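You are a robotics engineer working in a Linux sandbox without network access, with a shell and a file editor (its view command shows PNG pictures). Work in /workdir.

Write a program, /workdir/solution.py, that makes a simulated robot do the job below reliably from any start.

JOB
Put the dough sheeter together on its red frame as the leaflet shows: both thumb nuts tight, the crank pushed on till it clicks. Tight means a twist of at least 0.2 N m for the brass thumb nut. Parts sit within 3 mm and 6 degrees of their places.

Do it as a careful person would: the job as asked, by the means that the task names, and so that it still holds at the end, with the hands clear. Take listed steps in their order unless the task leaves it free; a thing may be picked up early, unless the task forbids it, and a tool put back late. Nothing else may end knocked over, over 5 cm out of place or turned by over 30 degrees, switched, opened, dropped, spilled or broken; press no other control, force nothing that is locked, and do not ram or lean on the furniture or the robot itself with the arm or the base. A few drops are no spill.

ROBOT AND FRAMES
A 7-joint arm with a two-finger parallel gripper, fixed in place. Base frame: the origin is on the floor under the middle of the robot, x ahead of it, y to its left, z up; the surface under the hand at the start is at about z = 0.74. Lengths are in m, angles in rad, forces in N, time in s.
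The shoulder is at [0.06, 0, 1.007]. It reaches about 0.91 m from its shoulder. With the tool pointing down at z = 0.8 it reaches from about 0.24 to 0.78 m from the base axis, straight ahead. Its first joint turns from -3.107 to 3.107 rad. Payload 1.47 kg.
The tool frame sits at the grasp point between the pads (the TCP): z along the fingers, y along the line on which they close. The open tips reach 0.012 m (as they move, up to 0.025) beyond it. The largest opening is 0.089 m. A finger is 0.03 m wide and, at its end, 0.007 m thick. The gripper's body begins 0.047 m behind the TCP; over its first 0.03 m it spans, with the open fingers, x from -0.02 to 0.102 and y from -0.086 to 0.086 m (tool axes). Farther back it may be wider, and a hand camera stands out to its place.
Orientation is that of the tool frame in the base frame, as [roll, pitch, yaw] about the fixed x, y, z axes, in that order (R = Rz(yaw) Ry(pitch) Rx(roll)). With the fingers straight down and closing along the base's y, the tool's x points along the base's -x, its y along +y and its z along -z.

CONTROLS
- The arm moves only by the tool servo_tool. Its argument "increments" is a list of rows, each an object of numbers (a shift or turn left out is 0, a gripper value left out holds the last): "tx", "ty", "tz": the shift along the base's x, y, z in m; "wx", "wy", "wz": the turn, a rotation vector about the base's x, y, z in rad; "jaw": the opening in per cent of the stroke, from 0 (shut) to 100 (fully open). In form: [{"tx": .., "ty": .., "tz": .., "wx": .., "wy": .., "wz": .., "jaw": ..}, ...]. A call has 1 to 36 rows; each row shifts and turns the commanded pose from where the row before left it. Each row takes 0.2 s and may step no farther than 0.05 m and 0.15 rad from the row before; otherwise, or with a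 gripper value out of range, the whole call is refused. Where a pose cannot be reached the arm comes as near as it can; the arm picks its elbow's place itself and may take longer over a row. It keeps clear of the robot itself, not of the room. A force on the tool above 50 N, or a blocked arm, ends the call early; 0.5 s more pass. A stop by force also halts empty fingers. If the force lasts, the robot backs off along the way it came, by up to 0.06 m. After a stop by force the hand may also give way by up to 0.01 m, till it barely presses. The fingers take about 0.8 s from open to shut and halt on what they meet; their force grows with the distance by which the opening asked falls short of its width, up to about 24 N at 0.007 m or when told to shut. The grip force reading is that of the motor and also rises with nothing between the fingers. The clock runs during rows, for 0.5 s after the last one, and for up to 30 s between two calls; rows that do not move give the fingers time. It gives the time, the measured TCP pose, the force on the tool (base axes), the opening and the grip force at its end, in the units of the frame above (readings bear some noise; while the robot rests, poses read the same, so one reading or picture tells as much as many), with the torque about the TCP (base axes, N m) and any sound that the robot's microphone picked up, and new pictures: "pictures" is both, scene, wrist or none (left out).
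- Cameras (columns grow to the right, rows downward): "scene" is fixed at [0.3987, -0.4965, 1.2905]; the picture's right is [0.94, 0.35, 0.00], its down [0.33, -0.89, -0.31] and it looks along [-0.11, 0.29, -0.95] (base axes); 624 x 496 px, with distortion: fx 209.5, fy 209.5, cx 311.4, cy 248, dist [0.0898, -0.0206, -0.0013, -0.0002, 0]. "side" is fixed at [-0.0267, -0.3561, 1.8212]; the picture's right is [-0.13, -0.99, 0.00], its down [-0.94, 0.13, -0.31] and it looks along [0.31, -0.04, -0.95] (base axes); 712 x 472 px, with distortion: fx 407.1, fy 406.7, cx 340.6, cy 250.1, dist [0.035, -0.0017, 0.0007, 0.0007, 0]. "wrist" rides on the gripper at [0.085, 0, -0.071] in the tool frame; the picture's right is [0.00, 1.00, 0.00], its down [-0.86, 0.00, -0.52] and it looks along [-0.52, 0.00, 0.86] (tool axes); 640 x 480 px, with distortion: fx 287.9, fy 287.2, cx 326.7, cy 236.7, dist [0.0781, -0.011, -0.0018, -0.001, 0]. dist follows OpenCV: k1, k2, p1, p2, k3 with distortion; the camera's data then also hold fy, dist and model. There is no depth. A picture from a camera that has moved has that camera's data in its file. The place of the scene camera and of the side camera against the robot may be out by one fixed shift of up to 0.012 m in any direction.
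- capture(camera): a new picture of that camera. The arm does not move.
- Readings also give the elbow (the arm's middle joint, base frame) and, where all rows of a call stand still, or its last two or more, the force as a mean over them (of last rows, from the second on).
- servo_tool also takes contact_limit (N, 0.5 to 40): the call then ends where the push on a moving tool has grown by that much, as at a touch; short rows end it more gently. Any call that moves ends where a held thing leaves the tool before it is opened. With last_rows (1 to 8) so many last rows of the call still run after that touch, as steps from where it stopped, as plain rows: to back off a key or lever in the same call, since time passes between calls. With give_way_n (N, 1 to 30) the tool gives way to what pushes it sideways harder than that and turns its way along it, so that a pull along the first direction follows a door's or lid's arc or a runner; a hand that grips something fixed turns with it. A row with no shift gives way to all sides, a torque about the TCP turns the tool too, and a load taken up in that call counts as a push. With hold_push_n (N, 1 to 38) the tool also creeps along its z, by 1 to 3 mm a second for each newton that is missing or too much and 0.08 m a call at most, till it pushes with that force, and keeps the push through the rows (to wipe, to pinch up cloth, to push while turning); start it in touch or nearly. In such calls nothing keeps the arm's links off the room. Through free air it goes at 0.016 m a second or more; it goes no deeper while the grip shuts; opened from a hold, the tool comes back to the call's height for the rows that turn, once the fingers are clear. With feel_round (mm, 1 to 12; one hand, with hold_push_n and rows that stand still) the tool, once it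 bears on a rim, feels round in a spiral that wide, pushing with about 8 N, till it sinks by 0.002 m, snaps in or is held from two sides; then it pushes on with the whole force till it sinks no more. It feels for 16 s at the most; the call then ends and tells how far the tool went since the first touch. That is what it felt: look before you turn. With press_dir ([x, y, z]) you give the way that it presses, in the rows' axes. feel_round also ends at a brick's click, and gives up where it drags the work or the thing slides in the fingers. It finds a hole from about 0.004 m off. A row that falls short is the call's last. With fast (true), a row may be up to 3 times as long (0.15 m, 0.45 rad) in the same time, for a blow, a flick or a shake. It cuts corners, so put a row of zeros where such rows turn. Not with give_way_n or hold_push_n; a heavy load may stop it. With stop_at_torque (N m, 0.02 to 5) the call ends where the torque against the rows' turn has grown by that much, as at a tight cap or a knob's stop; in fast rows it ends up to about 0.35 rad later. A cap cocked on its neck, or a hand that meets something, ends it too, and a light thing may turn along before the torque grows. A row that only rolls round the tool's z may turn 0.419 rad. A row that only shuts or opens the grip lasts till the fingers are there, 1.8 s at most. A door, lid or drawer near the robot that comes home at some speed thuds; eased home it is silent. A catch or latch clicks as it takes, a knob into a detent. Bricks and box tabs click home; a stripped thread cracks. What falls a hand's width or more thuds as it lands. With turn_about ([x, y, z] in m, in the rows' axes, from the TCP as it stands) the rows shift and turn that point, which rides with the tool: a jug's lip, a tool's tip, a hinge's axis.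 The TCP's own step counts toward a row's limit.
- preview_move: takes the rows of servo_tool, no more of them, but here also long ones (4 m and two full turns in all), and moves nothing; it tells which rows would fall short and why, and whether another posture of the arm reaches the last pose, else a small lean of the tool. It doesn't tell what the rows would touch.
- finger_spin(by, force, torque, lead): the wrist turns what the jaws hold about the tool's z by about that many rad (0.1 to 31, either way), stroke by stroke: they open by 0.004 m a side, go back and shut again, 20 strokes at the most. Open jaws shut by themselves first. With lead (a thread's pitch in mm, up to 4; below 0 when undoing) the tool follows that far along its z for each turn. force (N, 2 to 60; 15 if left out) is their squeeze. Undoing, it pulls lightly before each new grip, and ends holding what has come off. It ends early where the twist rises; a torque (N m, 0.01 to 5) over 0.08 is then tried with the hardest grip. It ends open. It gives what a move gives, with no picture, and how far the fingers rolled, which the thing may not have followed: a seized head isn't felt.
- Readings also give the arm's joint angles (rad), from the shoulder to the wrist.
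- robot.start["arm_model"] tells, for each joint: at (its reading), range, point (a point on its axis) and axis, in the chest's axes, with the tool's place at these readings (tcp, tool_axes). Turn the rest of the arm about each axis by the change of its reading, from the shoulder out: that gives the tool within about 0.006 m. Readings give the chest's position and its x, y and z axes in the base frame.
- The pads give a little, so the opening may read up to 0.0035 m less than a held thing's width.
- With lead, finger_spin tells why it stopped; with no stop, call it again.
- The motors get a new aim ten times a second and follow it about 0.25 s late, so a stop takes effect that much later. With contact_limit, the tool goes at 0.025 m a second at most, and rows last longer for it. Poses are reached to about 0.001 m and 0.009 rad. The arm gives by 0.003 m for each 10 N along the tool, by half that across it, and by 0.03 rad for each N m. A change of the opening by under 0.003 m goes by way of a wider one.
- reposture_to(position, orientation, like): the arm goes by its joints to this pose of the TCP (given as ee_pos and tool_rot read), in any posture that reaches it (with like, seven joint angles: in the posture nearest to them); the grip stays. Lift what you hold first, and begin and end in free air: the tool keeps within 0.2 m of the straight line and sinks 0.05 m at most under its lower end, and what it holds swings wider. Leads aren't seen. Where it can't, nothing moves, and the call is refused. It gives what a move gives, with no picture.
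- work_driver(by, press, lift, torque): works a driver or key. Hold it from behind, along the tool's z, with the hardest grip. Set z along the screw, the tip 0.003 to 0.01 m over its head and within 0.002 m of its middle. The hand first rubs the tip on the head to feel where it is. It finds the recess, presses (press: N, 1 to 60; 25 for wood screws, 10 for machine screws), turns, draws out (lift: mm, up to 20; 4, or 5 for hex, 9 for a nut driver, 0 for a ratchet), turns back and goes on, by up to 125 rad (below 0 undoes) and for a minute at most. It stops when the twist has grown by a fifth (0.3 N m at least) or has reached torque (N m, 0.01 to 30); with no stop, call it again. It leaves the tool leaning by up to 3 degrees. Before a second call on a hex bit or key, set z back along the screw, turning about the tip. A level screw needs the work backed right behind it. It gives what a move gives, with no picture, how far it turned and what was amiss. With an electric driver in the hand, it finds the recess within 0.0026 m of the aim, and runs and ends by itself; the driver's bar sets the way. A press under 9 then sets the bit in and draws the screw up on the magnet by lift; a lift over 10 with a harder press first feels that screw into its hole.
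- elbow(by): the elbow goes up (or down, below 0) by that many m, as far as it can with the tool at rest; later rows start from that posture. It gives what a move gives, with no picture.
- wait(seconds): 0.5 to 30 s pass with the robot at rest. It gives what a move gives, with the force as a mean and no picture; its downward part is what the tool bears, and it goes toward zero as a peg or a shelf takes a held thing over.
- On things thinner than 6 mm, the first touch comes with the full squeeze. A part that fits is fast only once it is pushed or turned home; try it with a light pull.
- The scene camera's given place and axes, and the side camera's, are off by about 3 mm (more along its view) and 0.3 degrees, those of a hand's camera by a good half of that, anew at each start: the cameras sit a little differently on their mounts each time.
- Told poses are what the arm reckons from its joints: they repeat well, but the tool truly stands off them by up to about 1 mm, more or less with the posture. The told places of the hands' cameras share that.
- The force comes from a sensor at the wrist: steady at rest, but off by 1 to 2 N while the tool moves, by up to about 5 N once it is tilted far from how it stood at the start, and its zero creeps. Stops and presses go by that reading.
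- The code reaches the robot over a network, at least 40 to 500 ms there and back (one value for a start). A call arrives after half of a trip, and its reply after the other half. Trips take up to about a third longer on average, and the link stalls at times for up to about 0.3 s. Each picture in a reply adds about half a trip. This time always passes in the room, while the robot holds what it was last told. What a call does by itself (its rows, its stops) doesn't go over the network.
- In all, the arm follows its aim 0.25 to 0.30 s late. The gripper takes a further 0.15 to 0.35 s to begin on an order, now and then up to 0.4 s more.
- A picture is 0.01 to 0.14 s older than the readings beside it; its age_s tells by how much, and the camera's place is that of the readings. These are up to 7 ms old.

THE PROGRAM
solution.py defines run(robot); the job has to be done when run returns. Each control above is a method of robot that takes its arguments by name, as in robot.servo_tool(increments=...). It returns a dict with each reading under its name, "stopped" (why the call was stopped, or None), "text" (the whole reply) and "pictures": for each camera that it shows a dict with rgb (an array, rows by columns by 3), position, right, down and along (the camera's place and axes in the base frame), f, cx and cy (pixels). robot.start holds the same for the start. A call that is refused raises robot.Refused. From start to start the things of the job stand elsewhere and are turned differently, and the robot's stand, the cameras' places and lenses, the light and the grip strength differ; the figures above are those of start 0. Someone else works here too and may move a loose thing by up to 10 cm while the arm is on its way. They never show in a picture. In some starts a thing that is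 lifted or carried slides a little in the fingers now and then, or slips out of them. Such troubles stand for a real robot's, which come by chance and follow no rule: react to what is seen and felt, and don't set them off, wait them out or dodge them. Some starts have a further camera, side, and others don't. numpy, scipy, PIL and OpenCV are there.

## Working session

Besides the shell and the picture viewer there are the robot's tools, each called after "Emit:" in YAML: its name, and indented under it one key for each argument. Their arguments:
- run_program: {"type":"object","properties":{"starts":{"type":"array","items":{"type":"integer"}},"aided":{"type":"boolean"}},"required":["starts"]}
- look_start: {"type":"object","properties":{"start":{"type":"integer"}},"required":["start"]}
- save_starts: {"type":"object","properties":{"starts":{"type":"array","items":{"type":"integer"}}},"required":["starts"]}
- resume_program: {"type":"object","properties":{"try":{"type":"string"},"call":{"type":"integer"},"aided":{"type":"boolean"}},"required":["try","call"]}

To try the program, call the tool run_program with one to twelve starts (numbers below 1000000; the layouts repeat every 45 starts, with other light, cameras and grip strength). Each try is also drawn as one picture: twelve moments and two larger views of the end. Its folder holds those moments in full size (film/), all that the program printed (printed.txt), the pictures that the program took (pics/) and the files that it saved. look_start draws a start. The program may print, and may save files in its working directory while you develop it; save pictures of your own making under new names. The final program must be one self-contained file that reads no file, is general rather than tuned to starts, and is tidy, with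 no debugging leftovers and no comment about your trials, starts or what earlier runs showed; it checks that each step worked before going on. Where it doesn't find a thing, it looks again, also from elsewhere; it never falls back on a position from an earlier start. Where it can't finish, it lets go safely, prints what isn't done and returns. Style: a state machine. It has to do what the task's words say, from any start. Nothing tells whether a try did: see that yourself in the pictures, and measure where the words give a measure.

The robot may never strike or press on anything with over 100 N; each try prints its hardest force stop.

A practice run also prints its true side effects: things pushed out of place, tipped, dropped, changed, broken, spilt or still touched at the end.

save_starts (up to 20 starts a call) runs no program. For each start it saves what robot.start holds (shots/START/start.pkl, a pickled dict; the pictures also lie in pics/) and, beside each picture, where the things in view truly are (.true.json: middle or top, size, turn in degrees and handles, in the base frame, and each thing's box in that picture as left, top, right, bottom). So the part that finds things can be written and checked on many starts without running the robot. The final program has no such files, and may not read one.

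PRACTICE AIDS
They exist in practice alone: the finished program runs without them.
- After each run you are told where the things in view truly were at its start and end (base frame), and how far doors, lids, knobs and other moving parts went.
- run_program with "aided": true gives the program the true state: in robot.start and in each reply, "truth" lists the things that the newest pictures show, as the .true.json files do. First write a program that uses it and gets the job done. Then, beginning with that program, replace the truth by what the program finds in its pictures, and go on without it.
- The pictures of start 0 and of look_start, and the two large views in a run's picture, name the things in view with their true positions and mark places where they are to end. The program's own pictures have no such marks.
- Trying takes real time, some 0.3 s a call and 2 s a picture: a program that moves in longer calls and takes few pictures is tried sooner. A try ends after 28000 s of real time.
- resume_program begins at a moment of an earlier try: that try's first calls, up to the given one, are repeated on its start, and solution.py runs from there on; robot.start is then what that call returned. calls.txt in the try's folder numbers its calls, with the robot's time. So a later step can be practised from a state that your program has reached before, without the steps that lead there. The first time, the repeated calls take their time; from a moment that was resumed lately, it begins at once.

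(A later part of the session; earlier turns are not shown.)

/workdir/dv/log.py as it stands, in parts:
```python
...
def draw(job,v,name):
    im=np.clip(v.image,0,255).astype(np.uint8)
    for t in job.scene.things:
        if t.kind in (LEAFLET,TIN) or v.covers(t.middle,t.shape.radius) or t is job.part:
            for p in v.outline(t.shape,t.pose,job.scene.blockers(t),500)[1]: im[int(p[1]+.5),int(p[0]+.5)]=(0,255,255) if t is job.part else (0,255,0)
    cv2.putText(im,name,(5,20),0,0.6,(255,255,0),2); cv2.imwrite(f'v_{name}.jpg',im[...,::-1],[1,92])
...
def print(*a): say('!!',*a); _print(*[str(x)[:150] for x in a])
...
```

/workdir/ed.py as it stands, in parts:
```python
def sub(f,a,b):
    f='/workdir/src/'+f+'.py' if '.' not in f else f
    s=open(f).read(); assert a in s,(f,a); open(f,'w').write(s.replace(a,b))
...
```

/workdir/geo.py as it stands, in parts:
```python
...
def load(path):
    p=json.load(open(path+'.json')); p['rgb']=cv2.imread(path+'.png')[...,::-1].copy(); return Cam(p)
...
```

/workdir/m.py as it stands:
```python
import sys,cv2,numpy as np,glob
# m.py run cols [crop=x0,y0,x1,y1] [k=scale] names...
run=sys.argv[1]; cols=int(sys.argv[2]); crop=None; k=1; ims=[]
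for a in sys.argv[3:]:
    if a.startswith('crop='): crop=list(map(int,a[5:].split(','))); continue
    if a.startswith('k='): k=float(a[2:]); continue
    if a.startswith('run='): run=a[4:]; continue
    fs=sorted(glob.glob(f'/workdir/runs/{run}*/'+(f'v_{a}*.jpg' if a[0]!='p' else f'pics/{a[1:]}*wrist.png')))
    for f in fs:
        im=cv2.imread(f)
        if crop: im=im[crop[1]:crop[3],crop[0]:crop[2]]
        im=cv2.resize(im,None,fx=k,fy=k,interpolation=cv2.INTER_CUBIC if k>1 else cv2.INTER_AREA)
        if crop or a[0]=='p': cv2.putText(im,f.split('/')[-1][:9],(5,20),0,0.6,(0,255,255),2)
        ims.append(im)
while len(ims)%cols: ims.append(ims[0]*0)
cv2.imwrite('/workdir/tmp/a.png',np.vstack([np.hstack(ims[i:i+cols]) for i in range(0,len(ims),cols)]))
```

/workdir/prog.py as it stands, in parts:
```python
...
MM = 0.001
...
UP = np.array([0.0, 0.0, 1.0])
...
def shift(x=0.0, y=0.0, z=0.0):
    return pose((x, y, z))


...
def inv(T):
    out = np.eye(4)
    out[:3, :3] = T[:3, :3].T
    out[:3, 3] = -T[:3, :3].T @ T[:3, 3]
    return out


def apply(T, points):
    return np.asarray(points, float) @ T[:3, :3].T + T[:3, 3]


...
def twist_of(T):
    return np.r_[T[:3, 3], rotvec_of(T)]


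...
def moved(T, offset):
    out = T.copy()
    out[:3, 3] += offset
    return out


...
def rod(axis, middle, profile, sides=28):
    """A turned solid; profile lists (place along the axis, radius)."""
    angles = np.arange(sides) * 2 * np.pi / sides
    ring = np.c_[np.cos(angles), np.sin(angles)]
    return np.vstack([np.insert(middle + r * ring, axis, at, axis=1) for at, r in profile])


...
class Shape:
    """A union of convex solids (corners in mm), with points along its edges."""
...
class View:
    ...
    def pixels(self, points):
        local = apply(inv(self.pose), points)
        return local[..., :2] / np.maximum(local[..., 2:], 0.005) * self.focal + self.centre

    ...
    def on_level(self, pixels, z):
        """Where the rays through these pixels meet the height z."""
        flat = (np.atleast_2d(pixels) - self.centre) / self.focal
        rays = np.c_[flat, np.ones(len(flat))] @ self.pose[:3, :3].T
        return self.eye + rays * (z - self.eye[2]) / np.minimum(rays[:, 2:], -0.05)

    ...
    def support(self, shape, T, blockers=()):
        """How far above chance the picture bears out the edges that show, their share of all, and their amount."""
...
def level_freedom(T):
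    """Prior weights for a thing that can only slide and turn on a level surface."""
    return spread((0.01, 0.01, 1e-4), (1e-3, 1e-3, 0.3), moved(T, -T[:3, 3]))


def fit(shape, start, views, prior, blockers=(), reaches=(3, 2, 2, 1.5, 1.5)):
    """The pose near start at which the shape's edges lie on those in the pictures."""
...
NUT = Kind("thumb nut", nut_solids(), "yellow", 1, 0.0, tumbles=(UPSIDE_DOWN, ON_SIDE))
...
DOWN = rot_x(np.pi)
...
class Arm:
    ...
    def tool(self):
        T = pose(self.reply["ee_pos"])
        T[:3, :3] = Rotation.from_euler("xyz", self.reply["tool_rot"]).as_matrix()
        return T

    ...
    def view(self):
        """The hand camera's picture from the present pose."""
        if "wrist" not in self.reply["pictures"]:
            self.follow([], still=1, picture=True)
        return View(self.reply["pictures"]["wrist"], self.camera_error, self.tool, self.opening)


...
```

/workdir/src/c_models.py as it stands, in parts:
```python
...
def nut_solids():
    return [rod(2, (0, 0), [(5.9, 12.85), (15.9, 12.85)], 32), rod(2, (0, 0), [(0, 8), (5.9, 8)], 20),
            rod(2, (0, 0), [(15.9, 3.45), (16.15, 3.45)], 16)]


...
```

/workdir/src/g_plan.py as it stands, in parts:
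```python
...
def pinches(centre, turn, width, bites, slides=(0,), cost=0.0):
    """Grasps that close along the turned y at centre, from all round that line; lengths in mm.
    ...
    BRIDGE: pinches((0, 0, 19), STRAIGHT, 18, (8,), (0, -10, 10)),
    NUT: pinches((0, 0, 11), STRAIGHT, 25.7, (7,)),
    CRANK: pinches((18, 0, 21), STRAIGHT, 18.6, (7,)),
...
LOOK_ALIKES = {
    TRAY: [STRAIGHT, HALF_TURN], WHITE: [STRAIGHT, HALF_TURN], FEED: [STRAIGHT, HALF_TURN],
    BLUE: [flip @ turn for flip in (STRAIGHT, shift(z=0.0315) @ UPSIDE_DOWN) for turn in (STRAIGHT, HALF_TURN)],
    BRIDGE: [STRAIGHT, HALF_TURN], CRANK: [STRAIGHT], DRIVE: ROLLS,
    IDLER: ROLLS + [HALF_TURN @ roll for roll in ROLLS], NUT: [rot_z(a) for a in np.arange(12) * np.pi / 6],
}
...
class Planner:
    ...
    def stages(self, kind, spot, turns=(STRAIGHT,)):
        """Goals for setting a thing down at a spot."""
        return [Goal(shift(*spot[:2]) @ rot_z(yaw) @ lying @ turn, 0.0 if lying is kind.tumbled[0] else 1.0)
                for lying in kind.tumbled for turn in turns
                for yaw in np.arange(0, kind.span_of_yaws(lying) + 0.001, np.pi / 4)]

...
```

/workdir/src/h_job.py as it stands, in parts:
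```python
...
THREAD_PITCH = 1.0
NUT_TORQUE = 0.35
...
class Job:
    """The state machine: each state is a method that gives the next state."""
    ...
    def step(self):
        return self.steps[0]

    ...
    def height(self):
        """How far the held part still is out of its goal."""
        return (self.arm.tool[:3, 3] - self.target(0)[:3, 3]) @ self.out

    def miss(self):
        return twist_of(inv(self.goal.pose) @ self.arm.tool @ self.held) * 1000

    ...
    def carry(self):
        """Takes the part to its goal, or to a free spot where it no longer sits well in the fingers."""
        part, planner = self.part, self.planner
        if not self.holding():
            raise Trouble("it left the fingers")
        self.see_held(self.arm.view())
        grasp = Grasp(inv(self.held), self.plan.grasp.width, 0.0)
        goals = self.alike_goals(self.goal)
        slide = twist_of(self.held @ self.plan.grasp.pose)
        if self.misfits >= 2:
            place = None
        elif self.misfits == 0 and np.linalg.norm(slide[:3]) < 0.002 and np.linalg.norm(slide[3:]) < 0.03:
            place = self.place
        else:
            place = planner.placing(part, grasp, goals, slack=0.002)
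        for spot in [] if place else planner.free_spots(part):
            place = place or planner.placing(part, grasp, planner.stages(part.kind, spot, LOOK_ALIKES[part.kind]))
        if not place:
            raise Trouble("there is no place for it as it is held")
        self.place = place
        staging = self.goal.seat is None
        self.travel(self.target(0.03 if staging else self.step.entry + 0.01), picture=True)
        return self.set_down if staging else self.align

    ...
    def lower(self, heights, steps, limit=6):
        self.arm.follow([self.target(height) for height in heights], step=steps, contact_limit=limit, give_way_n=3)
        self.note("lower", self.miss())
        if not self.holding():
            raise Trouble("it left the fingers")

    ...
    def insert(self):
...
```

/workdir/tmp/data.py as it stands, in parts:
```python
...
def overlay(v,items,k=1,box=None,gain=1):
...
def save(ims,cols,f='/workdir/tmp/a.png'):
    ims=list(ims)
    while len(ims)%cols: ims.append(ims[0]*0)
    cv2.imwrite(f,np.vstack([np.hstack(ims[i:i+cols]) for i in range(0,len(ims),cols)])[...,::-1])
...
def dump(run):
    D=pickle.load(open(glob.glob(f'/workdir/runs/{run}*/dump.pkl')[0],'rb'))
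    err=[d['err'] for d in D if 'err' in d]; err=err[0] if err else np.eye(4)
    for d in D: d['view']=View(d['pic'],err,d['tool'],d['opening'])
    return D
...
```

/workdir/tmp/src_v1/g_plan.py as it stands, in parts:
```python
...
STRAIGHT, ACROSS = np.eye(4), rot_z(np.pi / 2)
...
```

```bash
cd /workdir && python3 lg.py 015 182-215 | head -70; ls runs/015_start2/ | head -40; python3 m.py 015 2 crop=160,160,480,480 k=2 204 p204 2>&1 | tail -1; ls runs/015_start2/pics | head -30
```

```text
##### 015_start2
 #183 t564.9 servo18 [486.7 -22.5 969.2] F [-0.3 -0.3 0.6] M [0.04 -0.05 0. ] w88.3  PIC 
 #184 t569.3 servo17 [486.8 -22.6 971.2] F [0. 0.2 0.6] M [-0.03 -0.01 0. ] w88.3 q357 [-0.04 -0.01 0. ] el 1.3 PIC 
 #185 t573.8 servo17 [487. -22.8 969.1] F [-0.2 0.1 1.2] M [0. -0.03 0. ] w88.3  PIC 
 frame 0.48 546.36 [-0.02 -0.63 -0.3 0.08 -0.03 0.09]
== choose top bridge cpu2
 plan 0.3 grasp 0.0 pick 0.1 tilt 0 open 34 place 0.2 tilt 0
== approach top bridge cpu2
 #186 t581.0 servo18 [654.4 -341.9 828.8] F [-0.1 -0.2 1. ] M [0.03 0. 0. ] w33.5 q357 [-0.4 0.36 -0.5 ] el 1.14 
 #187 t582.3 servo2 [654.3 -341.6 828.9] F [-0.2 0. 1.1] M [-0.01 -0.03 0. ] w33.5 q357 [-0.41 0.35 -0.5 ] el 1.14 PIC 
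 look 0.44 [-0.78 0.07 0.11 -0.07 -0.28 0.46]
 plan 0.3 grasp 0.0 pick 0.1 tilt 0 open 34 place 0.2 tilt 0
== grasp top bridge cpu2
 #188 t584.0 servo1 [655. -342.7 809. ] F [0.3 0. 0.7] M [-0.01 0.05 0.01] w33.5  
 #189 t586.2 servo7 {cl: 8} [656.7 -341.7 777. ] F [0.2 0.4 1. ] M [-0.04 0.03 0. ] w33.5  
 #190 t587.9 servo1 [656.1 -341.8 776.2] F [-0.2 0.1 0.9] M [-0.09 -0.13 -0.01] w18.0  
 #191 t590.1 servo7 [655.9 -341.7 816.2] F [0. -0.3 -2.1] M [0.03 -0.01 0. ] w18.0  PIC 
== carry top bridge cpu2
 held 0.51 [0.15 -0.92 0.16 1.58 -0.71 0.15] [0.51 0.46 0.46 0.46 0.45]
 #192 t594.7 servo16 [486.2 -23.7 956.4] F [-0.6 0.1 -2.2] M [-0.02 -0.09 0. ] w18.0  PIC 
== align top bridge cpu3
 held 0.56 [-0.4 0.75 -0.32 -5.89 -1.46 -1.73] [0.56 0.46 0.43 0.22 0.39]
 frame 0.7 15.71 [0.43 0. 0.02 0. 0. -0.1 ]
 miss [-0.17 -0.72 64.58 -6.68 0.6 8.05]
 #193 t598.0 servo9 {cl: 8} [485.9 -23.9 919.9] F [-0.1 0.1 -1.8] M [-0.04 0. 0.02] w18.0  PIC 
 held 0.41 [1.57 -0.12 -0.25 -1.87 -13.12 1.69] [0.39 0.3 0.41 0.4 0.23]
 frame 0.58 51.49 [0.53 0.24 -0.04 0.01 0.04 0.39]
 miss [0.77 -0.8 28.38 -0.33 15.73 -0.94]
 #194 t600.0 servo2 {cl: 8} [486.8 -22.6 920.1] F [-0.1 -0.4 -1.9] M [0.05 -0.01 0. ] w18.0 q357 [-0.56 -0.09 1.5 ] el 1.3 
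== insert top bridge cpu4
 #195 t604.4 servo18 {cl: 6, give_way_n: 3} [486.4 -23.4 892.4] F [0.1 -1. -1.9] M [-0.01 -0.03 -0.03] w18.0  stopped in row 18: TOUCH
 lower [0.87 -0.31 0.89 -3.52 1.73 -1.02]
== release top bridge cpu4
 #196 t605.9 servo3 {give_way_n: 2} [486.6 -23.3 892.6] F [-0.2 -0.2 -2.3] M [-0.03 -0.04 0.01] w18.0  
 #197 t607.3 servo1 [486.7 -23.3 892.7] F [-0.2 0.1 0.7] M [-0.02 -0.02 0.01] w32.5  
 #198 t609.6 servo7 [486.3 -23. 942.4] F [0. 0. 0.7] M [-0.02 0.01 0. ] w32.5 q357 [-0.54 -0.1 1.5 ] el 1.3 PIC 
== check top bridge cpu4
 frame 0.6 93.46 [0.14 0.11 -0. -0.01 0.02 0.24]
 check [0.54 0.76 252.84] [-0.86 0.09 0.24 5.5 1.56 0.09]
== choose top bridge cpu4
 plan 0.0 grasp 0.0 pick 0.0 tilt 0 open 42 place 0.0 tilt 0
== approach thumb nut cpu4
 #199 t614.3 servo12 [697.4 -231.5 815.2] F [-0.1 0. 1.2] M [-0.01 -0.01 0. ] w41.5  
 #200 t615.6 servo2 [696.8 -230.3 814.2] F [0. 0. 1.3] M [-0.01 -0.01 -0.02] w41.5  PIC 
 look 0.5 [0.37 -0.57 -0. -0. -0.01 13.09]
 plan 0.0 grasp 0.0 pick 0.0 tilt 0 open 42 place 0.0 tilt 0
== grasp thumb nut cpu5
 #201 t617.1 servo1 [698.3 -232. 794.3] F [0. 0.1 1.4] M [-0.03 -0.01 0. ] w41.5  
 #202 t619.2 servo6 {cl: 8} [697.6 -231.2 767.7] F [0.4 -0.2 1. ] M [0.02 0.05 0.01] w41.5 q357 [-0.34 0.33 0. ] el 1.13 
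 #203 t621.4 servo1 [697.6 -231.4 768.1] F [-0.2 -0.2 1. ] M [-0.01 -0.01 0.01] w26.0 q357 [-0.34 0.33 0. ] el 1.13 
 #204 t623.7 servo7 [697.2 -231. 807.9] F [-0.5 0.2 0.6] M [-0.04 -0.07 0.01] w26.0  PIC 
== carry thumb nut cpu5
 held 0.45 [2.84 -0.58 -3.27 0. 95.88 -0.09] [0.43 0.36 0.45 0.44 0.36]
!! thumb nut, carry: there is no place for it as it is held
== recover thumb nut cpu5
 #205 t629.2 servo20 [696.9 -231.3 907.8] F [-0.1 0. 0.4] M [0.01 0. 0.01] w26.0  
 #206 t630.6 servo2 [697.1 -231.4 929.7] F [-0.4 -0.1 0.4] M [0. -0.05 0.01] w26.0  
== carry thumb nut cpu5
 #207 t631.8 servo1 [697.2 -231.3 929.8] F [-0.2 0. 0.4] M [-0.02 -0.02 0.01] w26.0  PIC 
 held 0.54 [0.1 -0.18 0.09 0.03 -0.01 -0.04] [0.54 0.45 0.46 0.45 0.46]
!! thumb nut, carry: there is no place for it as it is held
== recover thumb nut cpu6
 #208 t633.6 servo1 [697.2 -231.3 929.8] F [0.2 0. 0.3] M [-0.02 0.04 0.01] w26.0  
 #209 t634.6 servo1 [697.2 -231.3 929.8] F [0.1 0. 0.2] M [-0.02 0. 0.01] w26.0  
== carry thumb nut cpu6
 #210 t635.9 servo1 [697.2 -231.3 929.8] F [0.1 -0.1 0.4] M [0. 0.03 0.01] w26.0  PIC 
 held 0.54 [-0.04 -0.16 -0.04 0.04 -0.01 -0.04] [0.54 0.46 0.46 0.47 0.43]
!! thumb nut, carry: there is no place for it as it is held
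== recover thumb nut cpu7
 #211 t637.7 servo1 [697.2 -231.3 929.8] F [0. -0.3 0.4] M [0.03 0. 0.01] w26.0  
calls.txt
dump.pkl
film
film.png
log.txt
pics
printed.txt
solution.py
st_185.pkl
st_194.pkl
st_198.pkl
v_183_review.jpg
v_184_review.jpg
v_185_review.jpg
v_187_approach.jpg
v_191_carry.jpg
v_193_align.jpg
v_198_check.jpg
v_200_approach.jpg
v_204_carry.jpg
v_207_carry.jpg
v_210_carry.jpg
v_213_carry.jpg
v_216_carry.jpg
v_219_carry.jpg
v_222_carry.jpg
220_wrist.json
220_wrist.png
221_wrist.json
221_wrist.png
222_wrist.json
222_wrist.png
223_wrist.json
223_wrist.png
226_wrist.json
226_wrist.png
230_wrist.json
230_wrist.png
231_wrist.json
231_wrist.png
232_wrist.json
232_wrist.png
238_wrist.json
238_wrist.png
240_wrist.json
240_wrist.png
244_wrist.json
244_wrist.png
247_wrist.json
247_wrist.png
250_wrist.json
250_wrist.png
254_wrist.json
254_wrist.png
257_wrist.json
257_wrist.png
```

```bash
cd /workdir && cat > tmp/t20.py <<'E'
from data import *
D=dump('015')
for i,d in enumerate(D): print(i,d['call'],d.get('state'))
ims=[]
for i in (11,12):
    pass
d=[d for d in D if d['call']==204][0]; v=d['view']
d0=[d for d in D if d['call']==200][0]
G=d['grasp'][0]
T0=v.tool@inv(G); T1=v.tool@d['held']
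c=v.pixels(apply(T1,[0,0,0.01])).astype(int); box=(c[0]-60,c[1]-50,c[0]+60,c[1]+50)
ims=[overlay(v,[],5,box),overlay(v,[(NUT.shape,T0)],5,box),overlay(v,[(NUT.shape,T1)],5,box)]
v=d0['view']; T=[t for t in d0['things'] if t[3]][0][1]
c=v.pixels(apply(T,[0,0,0.01])).astype(int); box=(c[0]-60,c[1]-50,c[0]+60,c[1]+50)
ims.append(overlay(v,[(NUT.shape,T)],5,box))
save(ims,2)
E
cd tmp && OMP_NUM_THREADS=1 python3 t20.py
```

```text
0 183 None
1 184 None
2 185 review
3 187 approach
4 191 carry
5 192 None
6 193 align
7 198 check
8 200 approach
9 204 carry
10 207 carry
11 210 carry
12 213 carry
13 216 carry
14 219 carry
15 222 carry
```

View /workdir/tmp/a.png

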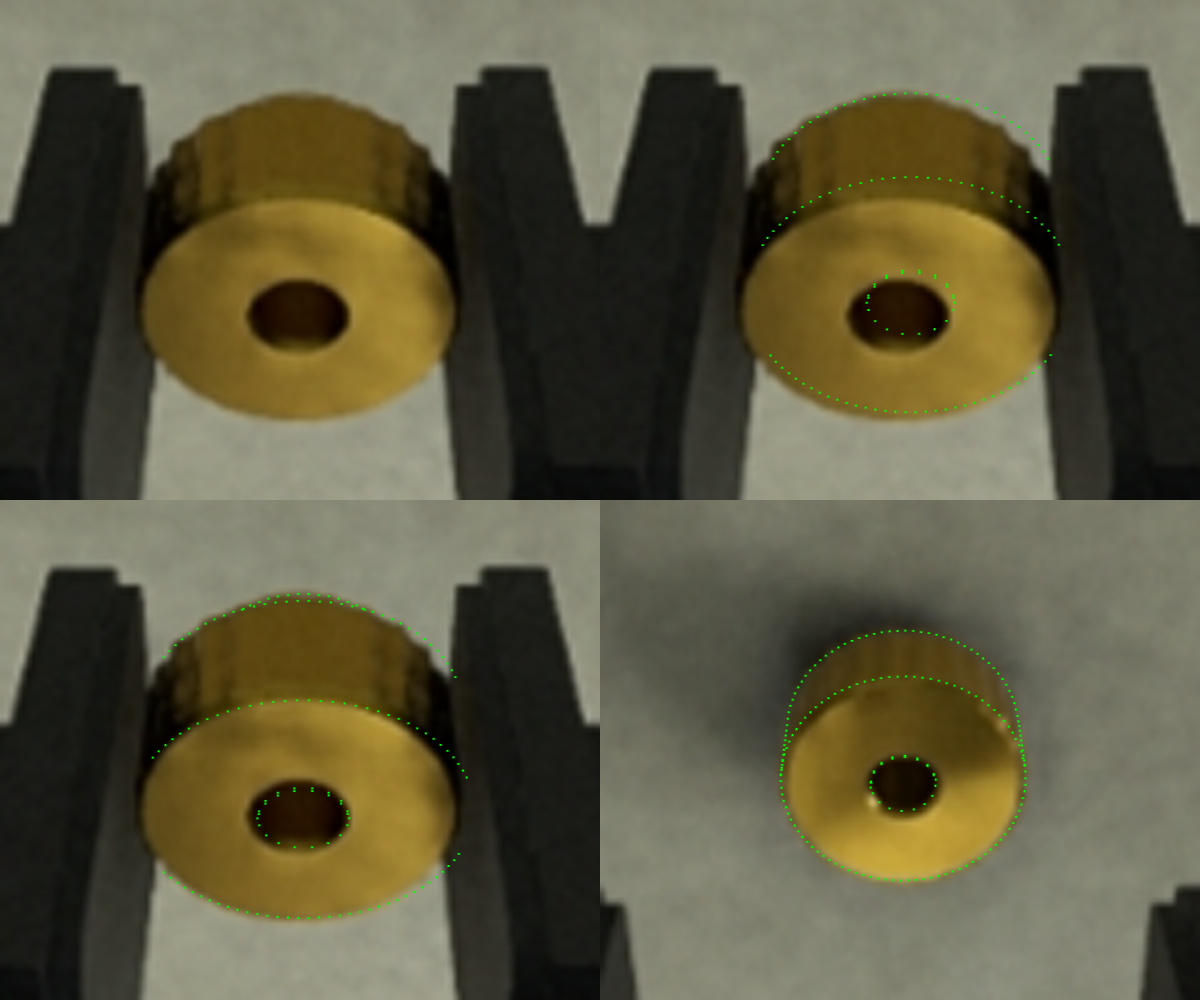

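```bash
cd /workdir && python3 -c "
import json,glob
L=max((json.load(open(f))['things'] for f in glob.glob('/workdir/shots/2/pics/*.true.json')),key=len)
for t in L:
    if 'nut' in t['name'] or 'crank' in t['name']: print(t)
"; cat > tmp/t21.py <<'E'
from data import *
from scipy.optimize import least_squares
D=dump('015')
d=[d for d in D if d['call']==204][0]; v=d['view']
d0=[d for d in D if d['call']==200][0]; v0=d0['view']
G=d['grasp'][0]
T1=v.tool@d['held']
c=v.pixels(apply(T1,[0,0,0.01])).astype(int); box=(c[0]-60,c[1]-50)
def px(p,box): return (np.array(p,float)+0.5)/5-0.5+box
# ellipse points read off the picture
top=px([(300,199),(300,419),(142,310),(456,310)],box); hole=px([(299,280),(299,351),(248,315),(349,315)],box)
print('tool',v.tool[:3,3]*1000)
for z in (14,15,16,17,18):
    lev=v.tool[2,3]-0.0281+z*MM
    for n,P in(('top',top),('hole',hole)):
        Q=apply(inv(v.tool),v.on_level(P,lev))*1000
        print(z,n,'x',Q[:2,0].mean().round(2),'rx',abs(Q[0,0]-Q[1,0]).round(2)/2,'y',Q[2:,1].mean().round(2),'ry',abs(Q[2,1]-Q[3,1]).round(2)/2)
T=[t for t in d0['things'] if t[3]][0][1]
c=v0.pixels(apply(T,[0,0,0.01])).astype(int); box=(c[0]-60,c[1]-50)
hole=px([(303,257),(303,318),(268,287),(337,287)],box)
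G0=moved(v.tool,-0.0398*UP)
for z in (14,15,16,17,18):
    Q=apply(inv(G0),v0.on_level(hole,0.74+z*MM))*1000
    print(z,'far hole x',Q[:2,0].mean().round(2),'rx',abs(Q[0,0]-Q[1,0]).round(2)/2,'y',Q[2:,1].mean().round(2),'ry',abs(Q[2,1]-Q[3,1]).round(2)/2)
print(twist_of(d['err'])*1000)
E
cd tmp && OMP_NUM_THREADS=1 python3 t21.py
```

```text
{'name': 'brass thumb nut', 'centre': [0.697, -0.233, 0.748], 'size': [0.026, 0.026, 0.017], 'yaw': -1.0, 'tilt': 0, 'foot_top_z': [0.74, 0.757], 'box': [314, 300, 331, 316]}
{'name': 'brass thumb nut', 'centre': [0.399, -0.182, 0.748], 'size': [0.026, 0.026, 0.017], 'yaw': -21.0, 'tilt': 0, 'foot_top_z': [0.74, 0.757], 'box': [355, 92, 380, 120]}
{'name': 'crank', 'centre': [0.632, 0.023, 0.771], 'size': [0.062, 0.022, 0.062], 'yaw': 67.0, 'tilt': 0, 'foot_top_z': [0.74, 0.802], 'box': [474, 263, 535, 310]}
tool [ 697.2 -231.   807.9]
14 top x -2.92 rx 12.355 y -0.89 ry 12.555
14 hole x -3.03 rx 4.0 y -0.94 ry 4.05
15 top x -1.86 rx 12.205 y -0.88 ry 12.405
15 hole x -1.98 rx 3.955 y -0.93 ry 4.0
16 top x -0.81 rx 12.055 y -0.88 ry 12.25
16 hole x -0.92 rx 3.905 y -0.93 ry 3.95
17 top x 0.24 rx 11.905 y -0.87 ry 12.1
17 hole x 0.13 rx 3.855 y -0.92 ry 3.9
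18 top x 1.3 rx 11.755 y -0.87 ry 11.945
18 hole x 1.19 rx 3.81 y -0.91 ry 3.85
14 far hole x -1.32 rx 3.91 y 0.24 ry 3.68
15 far hole x -0.65 rx 3.88 y 0.24 ry 3.65
16 far hole x 0.01 rx 3.85 y 0.25 ry 3.62
17 far hole x 0.68 rx 3.82 y 0.25 ry 3.59
18 far hole x 1.34 rx 3.79 y 0.26 ry 3.565
[ 0.28 -0.71  2.2  -2.41  3.85  0.75]
```

```bash
cd /workdir && cat > tmp/t22.py <<'E'
from data import *
D=dump('015')
d=[d for d in D if d['call']==204][0]; v=d['view']
d0=[d for d in D if d['call']==200][0]; v0=d0['view']
G=d['grasp'][0]
Th=v.tool@shift(0.0002,-0.0009,0.0281)@DOWN
T0=[t for t in d0['things'] if t[3]][0][1]
def mk(zlo,rh,ro,ch):
    return Shape([rod(2,(0,0),[(zlo,ro-ch),(zlo+ch+.01,ro),(16,ro),(17,12)],32),rod(2,(0,0),[(0,rh),(zlo,rh)],20),rod(2,(0,0),[(17,3.85),(17.02,3.85)],16)],1)
res=[]
for zlo in (4,5,6,7,8):
  for rh in (6,7,8,9):
    for ch in (0,1):
        S=mk(zlo,rh,12.85,ch)
        a=fit(S,Th,[v],level_freedom(Th)); b=fit(S,T0,[v0],level_freedom(T0))
        res.append((v.support(S,a).rating+v0.support(S,b).rating,v.support(S,a).rating,zlo,rh,ch,S,a,b))
res.sort(key=lambda r:-r[0])
for r in res[:6]: print(np.array(r[:5]))
ims=[]
S,a,b=res[0][5:]
for vv,T in((v,a),(v0,b)):
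    c=vv.pixels(apply(T,[0,0,0.01])).astype(int); box=(c[0]-50,c[1]-45,c[0]+50,c[1]+45)
    ims.append(overlay(vv,[(S,T)],6,box,1.6))
save(ims,2)
E
cd tmp && OMP_NUM_THREADS=1 python3 t22.py
```

```text
[0.94 0.49 6.   9.   0.  ]
[0.94 0.49 5.   9.   1.  ]
[0.92 0.47 6.   8.   0.  ]
[0.92 0.46 6.   6.   0.  ]
[0.92 0.46 6.   7.   0.  ]
[0.92 0.47 4.   9.   1.  ]
```

View /workdir/tmp/a.png

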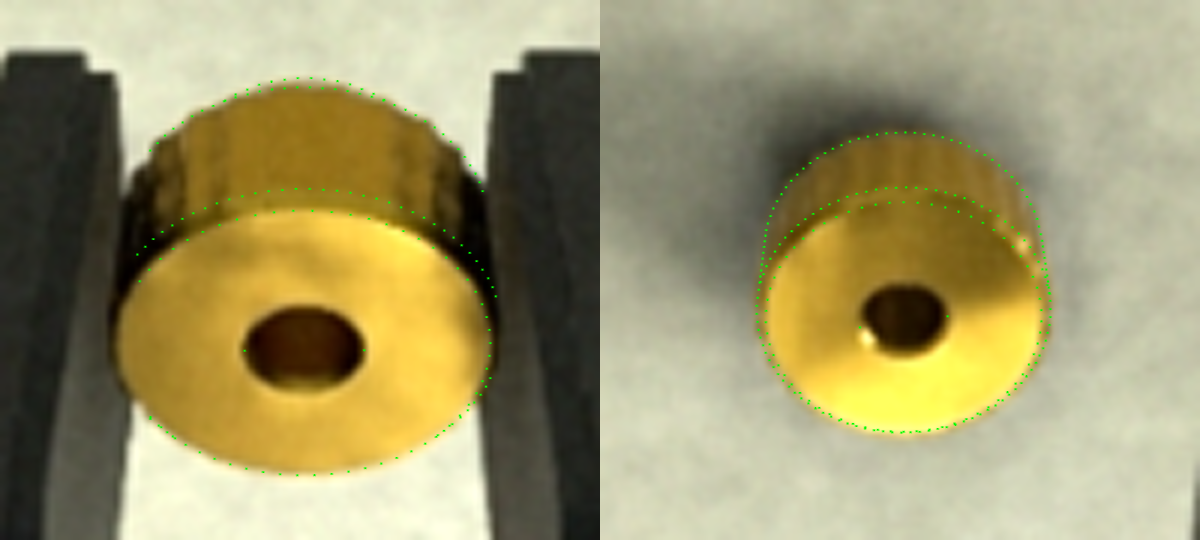

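```bash
cd /workdir && cat > tmp/e1.py <<'E'
import sys; sys.path.insert(0,'/workdir')
from ed import *
sub('src/c_models.py','''    return [rod(2, (0, 0), [(5.9, 12.85), (15.9, 12.85)], 32), rod(2, (0, 0), [(0, 8), (5.9, 8)], 20),
            rod(2, (0, 0), [(15.9, 3.45), (16.15, 3.45)], 16)]''','''    return [rod(2, (0, 0), [(6, 12.85), (16, 12.85), (16.9, 12)], 32), rod(2, (0, 0), [(0, 9), (6, 9)], 20),
            rod(2, (0, 0), [(16.9, 3.85), (17.15, 3.85)], 16)]''')
sub('src/h_job.py','''planner.stages(part.kind, spot, LOOK_ALIKES[part.kind]))''','''planner.stages(part.kind, spot, LOOK_ALIKES[part.kind]),
                                             slack=0.007)''')
sub('src/g_plan.py','''NUT: pinches((0, 0, 11), STRAIGHT, 25.7, (7,)),''','''NUT: pinches((0, 0, 11), STRAIGHT, 25.7, (7,)),''')
E
cat ed.py; python3 tmp/e1.py; cat > dv/nut.py <<'E'
def screw(self):
    arm, entry = self.arm, self.step.entry
    self.lower([entry + 0.002, entry - 0.008], [0.003, 0.001], 4)
    arm.view()
    for _ in range(8):
        arm.reply = arm.robot.finger_spin(by=20, lead=THREAD_PITCH, torque=NUT_TORQUE)
        self.note("spun", self.miss())
        r=arm.reply
        self.note({k:v for k,v in r.items() if k not in ('pictures','text','chest axes','chest position')})
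        arm.view(); draw(self,SHOTS[-1],f'{CALLS[0]:03d}_spun')
        if r["stopped"] or self.height() < 0.001:
            break
    return self.release
Job.screw=screw
SB=3
E
python3 res.py 014_start2 182 review dv/nut.py
```

```text
def sub(f,a,b):
    f='/workdir/src/'+f+'.py' if '.' not in f else f
    s=open(f).read(); assert a in s,(f,a); open(f,'w').write(s.replace(a,b))
def cut(f,a,b,new):
    f='/workdir/src/'+f+'.py' if '.' not in f else f
    s=open(f).read(); i=s.index(a); j=s.index(b,i) if b else len(s); open(f,'w').write(s[:i]+new+s[j:])
approach
```

Emit:
resume_program:
  try: "014_start2"
  call: 182

```text
start 2: the program ran to its end; ended at 1192 s after 95 calls; force stops 0; side effects: sheeter crank is still touched; picture: runs/016_start2/film.png
truly, at the start (base frame, m): sheeter frame middle [0.487, -0.024, 0.81], turned -84.0 degrees; crumb tray middle [0.308, -0.214, 0.749], turned 150.0 degrees; long drive roller middle [0.523, 0.228, 0.763], turned -31.0 degrees; short roller middle [0.59, 0.2, 0.763], turned -31.0 degrees; white bearing block middle [0.638, -0.232, 0.75], turned -102.0 degrees; white bearing block middle [0.48, -0.289, 0.75], turned -93.0 degrees; blue gap block middle [0.31, -0.086, 0.756], turned -166.0 degrees; feed table middle [0.355, 0.203, 0.781], turned -75.0 degrees; white bearing block middle [0.482, -0.197, 0.75], turned -66.0 degrees; white bearing block middle [0.482, -0.414, 0.75], turned -101.0 degrees; blue gap block middle [0.288, -0.456, 0.756], turned -32.0 degrees; feed table middle [0.505, 0.447, 0.781], turned -37.0 degrees; top bridge middle [0.655, -0.344, 0.755], turned 170.0 degrees; brass thumb nut middle [0.697, -0.233, 0.748], turned -1.0 degrees; brass thumb nut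 middle [0.399, -0.182, 0.748], turned -21.0 degrees; crank middle [0.632, 0.023, 0.771], turned 67.0 degrees
truly, at the end (base frame, m): sheeter frame middle [0.487, -0.024, 0.81], turned -85.0 degrees; long drive roller middle [0.488, -0.034, 0.804], turned 5.0 degrees; white bearing block middle [0.494, -0.104, 0.794], turned -85.0 degrees; white bearing block middle [0.48, 0.055, 0.845], turned -84.0 degrees; blue gap block middle [0.48, 0.056, 0.82], turned -85.0 degrees; feed table middle [0.436, -0.029, 0.793], turned -85.0 degrees; white bearing block middle [0.479, 0.056, 0.794], turned -85.0 degrees; feed table middle [0.536, -0.02, 0.793], turned -85.0 degrees; top bridge middle [0.487, -0.024, 0.871], turned 96.0 degrees; brass thumb nut middle [0.502, 0.058, 0.872], turned -138.0 degrees; brass thumb nut middle [0.471, -0.106, 0.872], turned 176.0 degrees; crank middle [0.434, -0.291, 0.771], turned 46.0 degrees; biscuit tin middle [0.798, -0.54, 0.782], turned -90.0 degrees; lid middle [0.798, -0.54, 0.828], turned -90.0 degrees
crank, grasp: the fingers did not close on the part
crank, grasp: the fingers did not close on the part
crank, grasp: the fingers did not close on the part
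crank, grasp: the fingers did not close on the part
left: [('crank', 1)]
```

```bash
cd /workdir && grep -n "== screw" runs/016_start2/log.txt; sed -n '/== carry thumb/,$p' runs/016_start2/log.txt | cut -c1-520 | sed 's/q357 \[[^]]*\] el [0-9.]*//; s/  */ /g' | head -60
```

```text
64:== screw thumb nut cpu9
111:== screw thumb nut cpu12
== carry thumb nut cpu7
 held 0.54 [-0.01 -0.74 -0.02 -0.12 -0.11 -0. ] [0.54 0.46 0.46 0.46 0.46]
 #205 t629.8 servo16 [501.5 58.1 948.3] F [-0.2 0.1 0.9] M [-0.04 -0.03 0.02] w26.0 PIC 
== align thumb nut cpu7
 held 0.51 [ 0.21 -0.38 0.2 0.04 -0.12 -0. ] [0.51 0.45 0.45 0.45 0.45]
 frame 0.49 169.54 [-0.34 0.2 -0.01 0.01 -0.03 -0.04]
 miss [ 0.46 -0.42 55.33 0.93 2.01 -0.81]
 #206 t633.1 servo8 {'contact_limit': 8} [502.8 58.2 914. ] F [-0.3 -0.2 0.6] M [ 0.02 -0.04 0.01] w26.0 PIC 
 held 0.52 [-0.06 0.11 -0.06 0.1 -0.14 0.02] [0.52 0.44 0.44 0.44 0.44]
 frame 0.55 173.76 [-0.21 0.17 0.05 0.03 -0. -0.36]
 miss [-0.72 -0.03 21.05 0.83 3.84 -0.46]
 #207 t635.4 servo2 {'contact_limit': 8} [501.8 57.7 914. ] F [0. 0. 0.6] M [0. 0. 0.02] w26.0 
== screw thumb nut cpu9
 #208 t639.0 servo13 {'contact_limit': 4, 'give_way_n': 3} [502.3 58. 901. ] F [-0.7 -0.4 0.4] M [-0.03 -0.03 0.01] w26.0 
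 lower [ 0.08 -0.04 8.05 -5.18 -7.15 -2.49]
 #209 t640.0 servo1 [502.3 58. 901. ] F [-0.7 -1.1 0.1] M [0.02 0. 0.01] w26.0 PIC 
 #210 t703.9 finge0 {'by': 20, 'lead': 1.0, 'torque': 0.35} [502.2 58.2 897.7] F [-0.5 -0.1 1.1] M [ 0.01 -0.07 0.01] w39.1 fingers rolled: 18.326 | strokes: 7
 spun [ -0.01 1.84 4.74 -10.81 -4.6 -2620.42]
 {'stopped': None, 't': 703.9, 'ee_pos': [0.5022, 0.0582, 0.8977], 'tool_rot': [3.138, 0.007, -2.524], 'wrist_force': [-0.5, -0.1, 1.1], 'mean force': [-0.31, -0.02, 1.06], 'ft_torque': [0.01, -0.07, 0.01], 'gripper_width': 0.0391, 'finger_force': 0.0, 'joint angles': [0.152, 0.005, -0.024, 2.246, 0.009, 0.885, 2.646], 'elbow': [0.114, 0.0068, 1.3001], 'fingers rolled': 18.326, 'strokes': 7}
 #211 t705.0 servo1 [502.2 58.2 897.7] F [-0.1 -0.1 1. ] M [0.01 0.01 0. ] w39.1 PIC 
 #212 t766.8 finge0 {'by': 20, 'lead': 1.0, 'torque': 0.35} [502. 58.1 895. ] F [0. 0.2 1.1] M [-0.04 0. 0.01] w39.1 fingers rolled: 15.708 | strokes: 6
 spun [ 0.13 2.35 2.06 -9.19 15.79 -2629.43]
 {'stopped': None, 't': 766.8, 'ee_pos': [0.502, 0.0581, 0.895], 'tool_rot': [-3.131, 0.002, -2.533], 'wrist_force': [0.0, 0.2, 1.1], 'mean force': [-0.28, 0.07, 1.07], 'ft_torque': [-0.04, 0.0, 0.01], 'gripper_width': 0.0391, 'finger_force': 0.2, 'joint angles': [0.084, 0.007, 0.051, 2.253, -0.012, 0.876, 2.674], 'elbow': [0.114, 0.0068, 1.3001], 'fingers rolled': 15.708, 'strokes': 6}
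 #213 t767.8 servo1 [502. 58.2 895. ] F [-0.2 -0.1 1.3] M [ 0.01 -0.02 0.01] w39.1 PIC 
 #214 t815.3 finge0 {'by': 20, 'lead': 1.0, 'torque': 0.35} [502.3 58.1 893.7] F [-0.6 0.1 0.8] M [-0.01 -0.07 0.01] w39.7 fingers rolled: 7.295 | strokes: 5 | stopped: the twist at the wrist rose to the torque asked for
 spun [ 0.08 0.07 0.74 5.07 4.17 346.53]
 {'stopped': 'the twist at the wrist rose to the torque asked for', 't': 815.3, 'ee_pos': [0.5023, 0.0581, 0.8937], 'tool_rot': [3.138, -0.002, 0.443], 'wrist_force': [-0.6, 0.1, 0.8], 'mean force': [-0.35, 0.02, 0.84], 'ft_torque': [-0.01, -0.07, 0.01], 'gripper_width': 0.0397, 'finger_force': 0.2, 'joint angles': [0.065, 0.014, 0.068, 2.25, -0.005, 0.876, -0.307], 'elbow': [0.1161, 0.0072, 1.299], 'fingers rolled': 7.295, 'strokes': 5}
 #215 t816.4 servo1 [502.3 58.1 893.7] F [-0.2 0.2 0.8] M [-0.04 -0.03 0.01] w39.7 PIC 
== release thumb nut cpu9
 #216 t818.2 servo3 {'give_way_n': 2} [502.3 58.1 893.7] F [-0.2 -0.1 0.9] M [ 0.01 -0.03 0.01] w39.7 
 #217 t819.3 servo1 [502.3 58.1 893.7] F [-0.3 -0.2 0.9] M [ 0.02 -0.04 0. ] w39.7 
 #218 t821.5 servo7 [502.4 58.4 944. ] F [-0.5 0.1 1. ] M [-0.01 -0.07 0.01] w39.7 PIC 
== check thumb nut cpu9
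 frame 0.55 143.47 [-0.18 -0.19 0.02 0.05 -0.01 -0.27]
 check [ 0.57 1. 101.07] [ 0.24 -0.03 -0.16 -3.4 -3.9 -0.44]
== choose thumb nut cpu10
 plan 1.4 grasp 0.0 pick 1.4 tilt 0 open 42 place 0.0 tilt 0
== approach thumb nut cpu10
 #219 t825.5 servo10 [ 397.5 -181.3 943.3] F [-0.3 -0.1 0.9] M [ 0.01 -0.03 0. ] w41.5 
 #220 t827.2 servo4 [ 398.9 -181.7 816.1] F [-0.4 0. 0.9] M [ 0. -0.07 0.02] w41.5 PIC 
 look 0.54 [ 1.27 -0.1 0. 0. 0.02 -4.57]
 plan 1.4 grasp 0.0 pick 1.4 tilt 0 open 42 place 0.0 tilt 0
== grasp thumb nut cpu11
 #221 t828.6 servo1 [ 400. -181. 796.] F [-0.6 0. 1. ] M [ 0. -0.08 0.02] w41.5 
 #222 t830.7 servo6 {'contact_limit': 8} [ 399.8 -181.2 768.2] F [-0.1 0.2 0.8] M [-0.04 0.01 0.02] w41.5 
 #223 t833.0 servo1 [ 399.8 -181.2 768.5] F [-0.3 -0.1 1.7] M [ 0.01 -0.05 0. ] w25.7 
 #224 t835.2 servo7 [ 399.8 -181.6 808.9] F [-0.2 0. -0.1] M [ 0. -0.03 0.01] w25.7 PIC 
== carry thumb nut cpu11
 held 0.51 [ 0.13 -0.81 0.13 -0.45 -0.14 -0.01] [0.51 0.44 0.45 0.44 0.43]
 #225 t838.1 servo8 [ 471.5 -104.6 948. ] F [-0.4 -0.2 0.4] M [ 0.02 -0.05 0.01] w25.7 PIC 
== align thumb nut cpu11
 held 0.5 [-0.04 -0.16 -0.04 -0.26 -0.14 0.01] [0.5 0.43 0.42 0.43 0.39]
 frame 0.53 130.86 [ 0.35 -0.01 -0.03 -0.07 0.01 0.43]
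 miss [ 0.55 -0.87 55.74 2.43 -6.61 -2.02]
 #226 t841.4 servo8 {'contact_limit': 8} [ 471.6 -105.5 913.4] F [-0.1 0.2 0.4] M [-0.03 -0.01 0.01] w25.7 PIC 
 held 0.52 [ 0.05 -0.11 0.05 -0.42 -0.12 -0.02] [0.52 0.44 0.4 0.44 0.44]
 frame 0.58 141.34 [-0.12 0. -0.03 -0.1 -0.02 0.68]
 miss [-0.19 -0.21 21.13 -2.4 -1.65 -4.68]
 #227 t843.4 servo2 {'contact_limit': 8} [ 471.6 -105.5 913.3] F [-0.3 0.1 0.5] M [-0.02 -0.05 0.02] w25.7 
== screw thumb nut cpu12
```

```bash
cd /workdir && sed -n '111,$p' runs/016_start2/log.txt | grep -v "^ *{" | cut -c1-330 | sed 's/q357 \[[^]]*\] el [0-9.]*//; s/  */ /g' | head -75; python3 m.py 016 3 k=0.66 209 214 24 25
```

```text
== screw thumb nut cpu12
 #228 t847.0 servo13 {'contact_limit': 4, 'give_way_n': 3} [ 470.9 -105.5 900.3] F [0.2 0.6 0.4] M [-0.03 -0.07 0.01] w25.7 
 lower [0.19 0.23 8.02 2.8 6.34 3.31]
 #229 t848.1 servo1 [ 470.9 -105.5 900.4] F [0.3 0.6 0.2] M [ 0.01 -0.06 0.01] w25.7 PIC 
 #230 t913.1 finge0 {'by': 20, 'lead': 1.0, 'torque': 0.35} [ 471.6 -105.4 898. ] F [-0.4 -0.3 0.6] M [ 0.02 -0.05 0. ] w38.4 fingers rolled: 18.151 | strokes: 7
 spun [ -0.62 1.92 5.73 -4.89 4.13 -2442.67]
 #231 t914.2 servo1 [ 471.6 -105.4 898. ] F [-0.3 -0.2 0.7] M [ 0.02 -0.03 0. ] w38.4 PIC 
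 #232 t976.7 finge0 {'by': 20, 'lead': 1.0, 'torque': 0.35} [ 471. -105.6 895.3] F [-0.5 -0.4 0.5] M [ 0.04 -0.09 0.02] w38.4 fingers rolled: 15.708 | strokes: 6
 spun [ 0.04 2.44 3.03 4.57 4.76 -2451.67]
 #233 t977.8 servo1 [ 471. -105.6 895.4] F [-0.1 -0.5 0.7] M [ 0.05 -0.02 0.02] w38.4 PIC 
 #234 t1063.0 finge0 {'by': 20, 'lead': 1.0, 'torque': 0.35} [ 471.1 -105.4 894. ] F [-0.7 -0.1 0.6] M [ 0.02 -0.1 0.01] w38.4 fingers rolled: 13.491 | strokes: 9
 spun [ 0.86 0.23 1.72 6.92 -0.11 641.32]
 #235 t1064.1 servo1 [ 471.1 -105.4 894. ] F [-0.4 -0.4 0.8] M [ 0.06 -0.08 0.02] w38.4 PIC 
 #236 t1084.8 finge0 {'by': 20, 'lead': 1.0, 'torque': 0.35} [ 471.7 -105.3 893.7] F [-0.4 -0.1 0.7] M [ 0.02 -0.06 0. ] w39.1 fingers rolled: 1.606 | strokes: 3 | stopped: the twist at the wrist rose to the torque asked for
 spun [ -1.11 1.21 1.43 1.23 2.57 -1704.68]
 #237 t1085.9 servo1 [ 471.7 -105.3 893.7] F [-0.4 -0.1 0.8] M [ 0.01 -0.06 0. ] w39.1 PIC 
== release thumb nut cpu13
 #238 t1087.7 servo3 {'give_way_n': 2} [ 471.7 -105.3 893.7] F [-0.6 0.2 0.6] M [-0.03 -0.09 0. ] w39.1 
 #239 t1088.8 servo1 [ 471.7 -105.3 893.7] F [-0.7 0. 0.7] M [ 0. -0.11 0.01] w39.1 
 #240 t1091.1 servo7 [ 471.6 -105.1 943.5] F [-0.7 -0.2 0.4] M [ 0.02 -0.11 0. ] w39.1 PIC 
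== check thumb nut cpu13
 frame 0.54 130.03 [ 0.24 -0.41 -0.03 -0. 0.04 -0.25]
 check [ 0.46 1. 102.1 ] [ 0.16 0.54 0.74 -4.13 2.33 0.72]
== choose thumb nut cpu14
 plan 5.5 grasp 0.0 pick 0.0 tilt 0 open 34 place 5.5 tilt 0
== approach crank cpu15
 #241 t1097.7 servo16 [639.3 43.9 891.2] F [-0.7 -0.2 0.4] M [ 0.03 -0.09 0.02] w33.5 
 #242 t1098.9 servo2 [639.3 43.2 860.4] F [-0.6 -0.5 0.9] M [ 0.07 -0.07 0.02] w33.5 PIC 
 look 0.54 [ 0.03 0.02 -0.01 0.04 -0.06 1.46]
 plan 5.5 grasp 0.0 pick 0.0 tilt 0 open 34 place 5.5 tilt 0
== grasp crank cpu16
 #243 t1100.8 servo1 [639.7 42.4 841.1] F [-0.9 -0.2 0.7] M [ 0.02 -0.14 0. ] w33.5 
 #244 t1103.3 servo8 {'contact_limit': 8} [639.3 43.5 805.8] F [-0.6 -0.1 0.9] M [ 0.01 -0.1 0.02] w33.5 
 #245 t1104.8 servo1 [639.4 43.3 806.1] F [-0.6 -0.6 1. ] M [ 0.03 -0.09 0.01] w18.0 
 #246 t1107.0 servo7 [639.4 43.3 845.9] F [-0.6 0. -0.1] M [ 0.02 -0.09 0.01] w18.0 PIC 
== carry crank cpu16
 held 0.5 [-0.11 -0.93 -0.1 -3.33 -0.25 5.05] [0.5 0.44 0.43 0.4 0.44]
 #247 t1111.6 servo15 [ 450. -280.3 935.8] F [-0.4 0. 0.2] M [ 0.01 -0.07 0.03] w18.0 PIC 
== set_down crank cpu16
 held 0.54 [-0.15 0.17 -0.13 -5.41 -0.25 4.04] [0.54 0.46 0.45 0.45 0.42]
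 #248 t1119.6 servo36 {'contact_limit': 3} [ 450.6 -279.9 806.1] F [-0.4 -0.1 1. ] M [ 0.01 -0.06 0.01] w18.0 stopped in row 33: TOUCH
 #249 t1121.1 servo3 {'give_way_n': 2} [ 450.6 -279.9 806.1] F [-0.8 0. 1.2] M [ 0. -0.11 0.01] w18.0 
 #250 t1122.5 servo1 [ 450.6 -279.9 806.1] F [-0.5 -0.2 1. ] M [ 0.03 -0.07 0.01] w31.9 
 #251 t1125.4 servo10 [ 450.7 -280.1 924.6] F [-0.5 -0.1 0.9] M [ 0.01 -0.06 0.02] w31.9 PIC 
== choose crank cpu17
 plan 5.3 grasp 0.0 pick 2.9 tilt 40 open 35 place 2.4 tilt 50
== approach crank cpu17
 #252 t1129.8 servo16 [ 426. -303.3 862.2] F [-0.2 -0.5 0.8] M [0. 0.03 0.03] w34.7 
 #253 t1131.1 servo2 [ 426.5 -303.3 862.7] F [ 0. -0.6 0.7] M [0.02 0.04 0.05] w34.7 PIC 
 look 0.44 [ 0.74 0.68 -0.01 0.03 -0.06 -6.46]
 plan 5.3 grasp 0.0 pick 2.9 tilt 40 open 35 place 2.4 tilt 50
== grasp crank cpu17
 #254 t1132.6 servo1 [ 425.8 -302.3 842.7] F [ 0.2 -0.2 0.8] M [-0.03 0.07 0.02] w34.7 
 #255 t1136.3 servo14 {'contact_limit': 8} [ 427.9 -302.7 773.6] F [0.2 0. 0.5] M [-0.05 0.06 0.01] w34.7 
 #256 t1137.9 servo1 [ 428. -302.8 773.9] F [ 0.1 -0.6 0.8] M [-0.01 0.03 0.01] w22.0 
!! crank, grasp: the fingers did not close on the part
== recover crank cpu17
 #257 t1139.4 servo1 [ 427.9 -302.8 773.8] F [ 0.2 -0.4 0.8] M [-0.01 0.08 0.04] w26.0 
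 #258 t1142.5 servo11 [ 428. -302.4 930.4] F [-0.2 -0.1 0.7] M [-0.04 0.01 0. ] w26.0 
== choose crank cpu17
 plan 5.6 grasp 0.0 pick 4.0 tilt 50 open 35 place 1.5 tilt 40
== approach crank cpu17
 #259 t1144.6 servo4 [ 424.8 -304.7 861. ] F [-0.2 -0.3 0.9] M [-0.05 0.05 0.01] w34.1 
 #260 t1145.8 servo2 [ 425.1 -303.3 862.1] F [ 0. -0.5 0.9] M [-0.03 0.07 0.05] w34.1 PIC 
 look 0.44 [ 1.19 -1.78 0.01 0.01 0.03 44.15]
 plan 5.6 grasp 0.0 pick 4.0 tilt 50 open 35 place 1.5 tilt 40
== grasp crank cpu17
 #261 t1147.4 servo1 [ 426.9 -304.5 842.2] F [ 0.3 -0.5 0.9] M [-0.04 0.08 0.06] w34.1 
 #262 t1151.0 servo14 {'contact_limit': 8} [ 427.1 -304.1 771.7] F [ 0.1 -0.4 0.7] M [-0.02 0.05 0.04] w34.1 
 #263 t1152.5 servo1 [ 427. -304. 771.8] F [ 0.2 -0.4 0.8] M [-0.03 0.05 0.02] w22.0 
!! crank, grasp: the fingers did not close on the part
== recover crank cpu17
 #264 t1154.2 servo1 [ 427. -304. 771.8] F [-0.1 -0.5 0.8] M [-0.04 0.05 0.03] w26.0 
 #265 t1157.2 servo11 [ 426.8 -304.9 929.9] F [0. 0. 0.8] M [-0.07 0.05 -0.02] w26.0 
== choose crank cpu17
```

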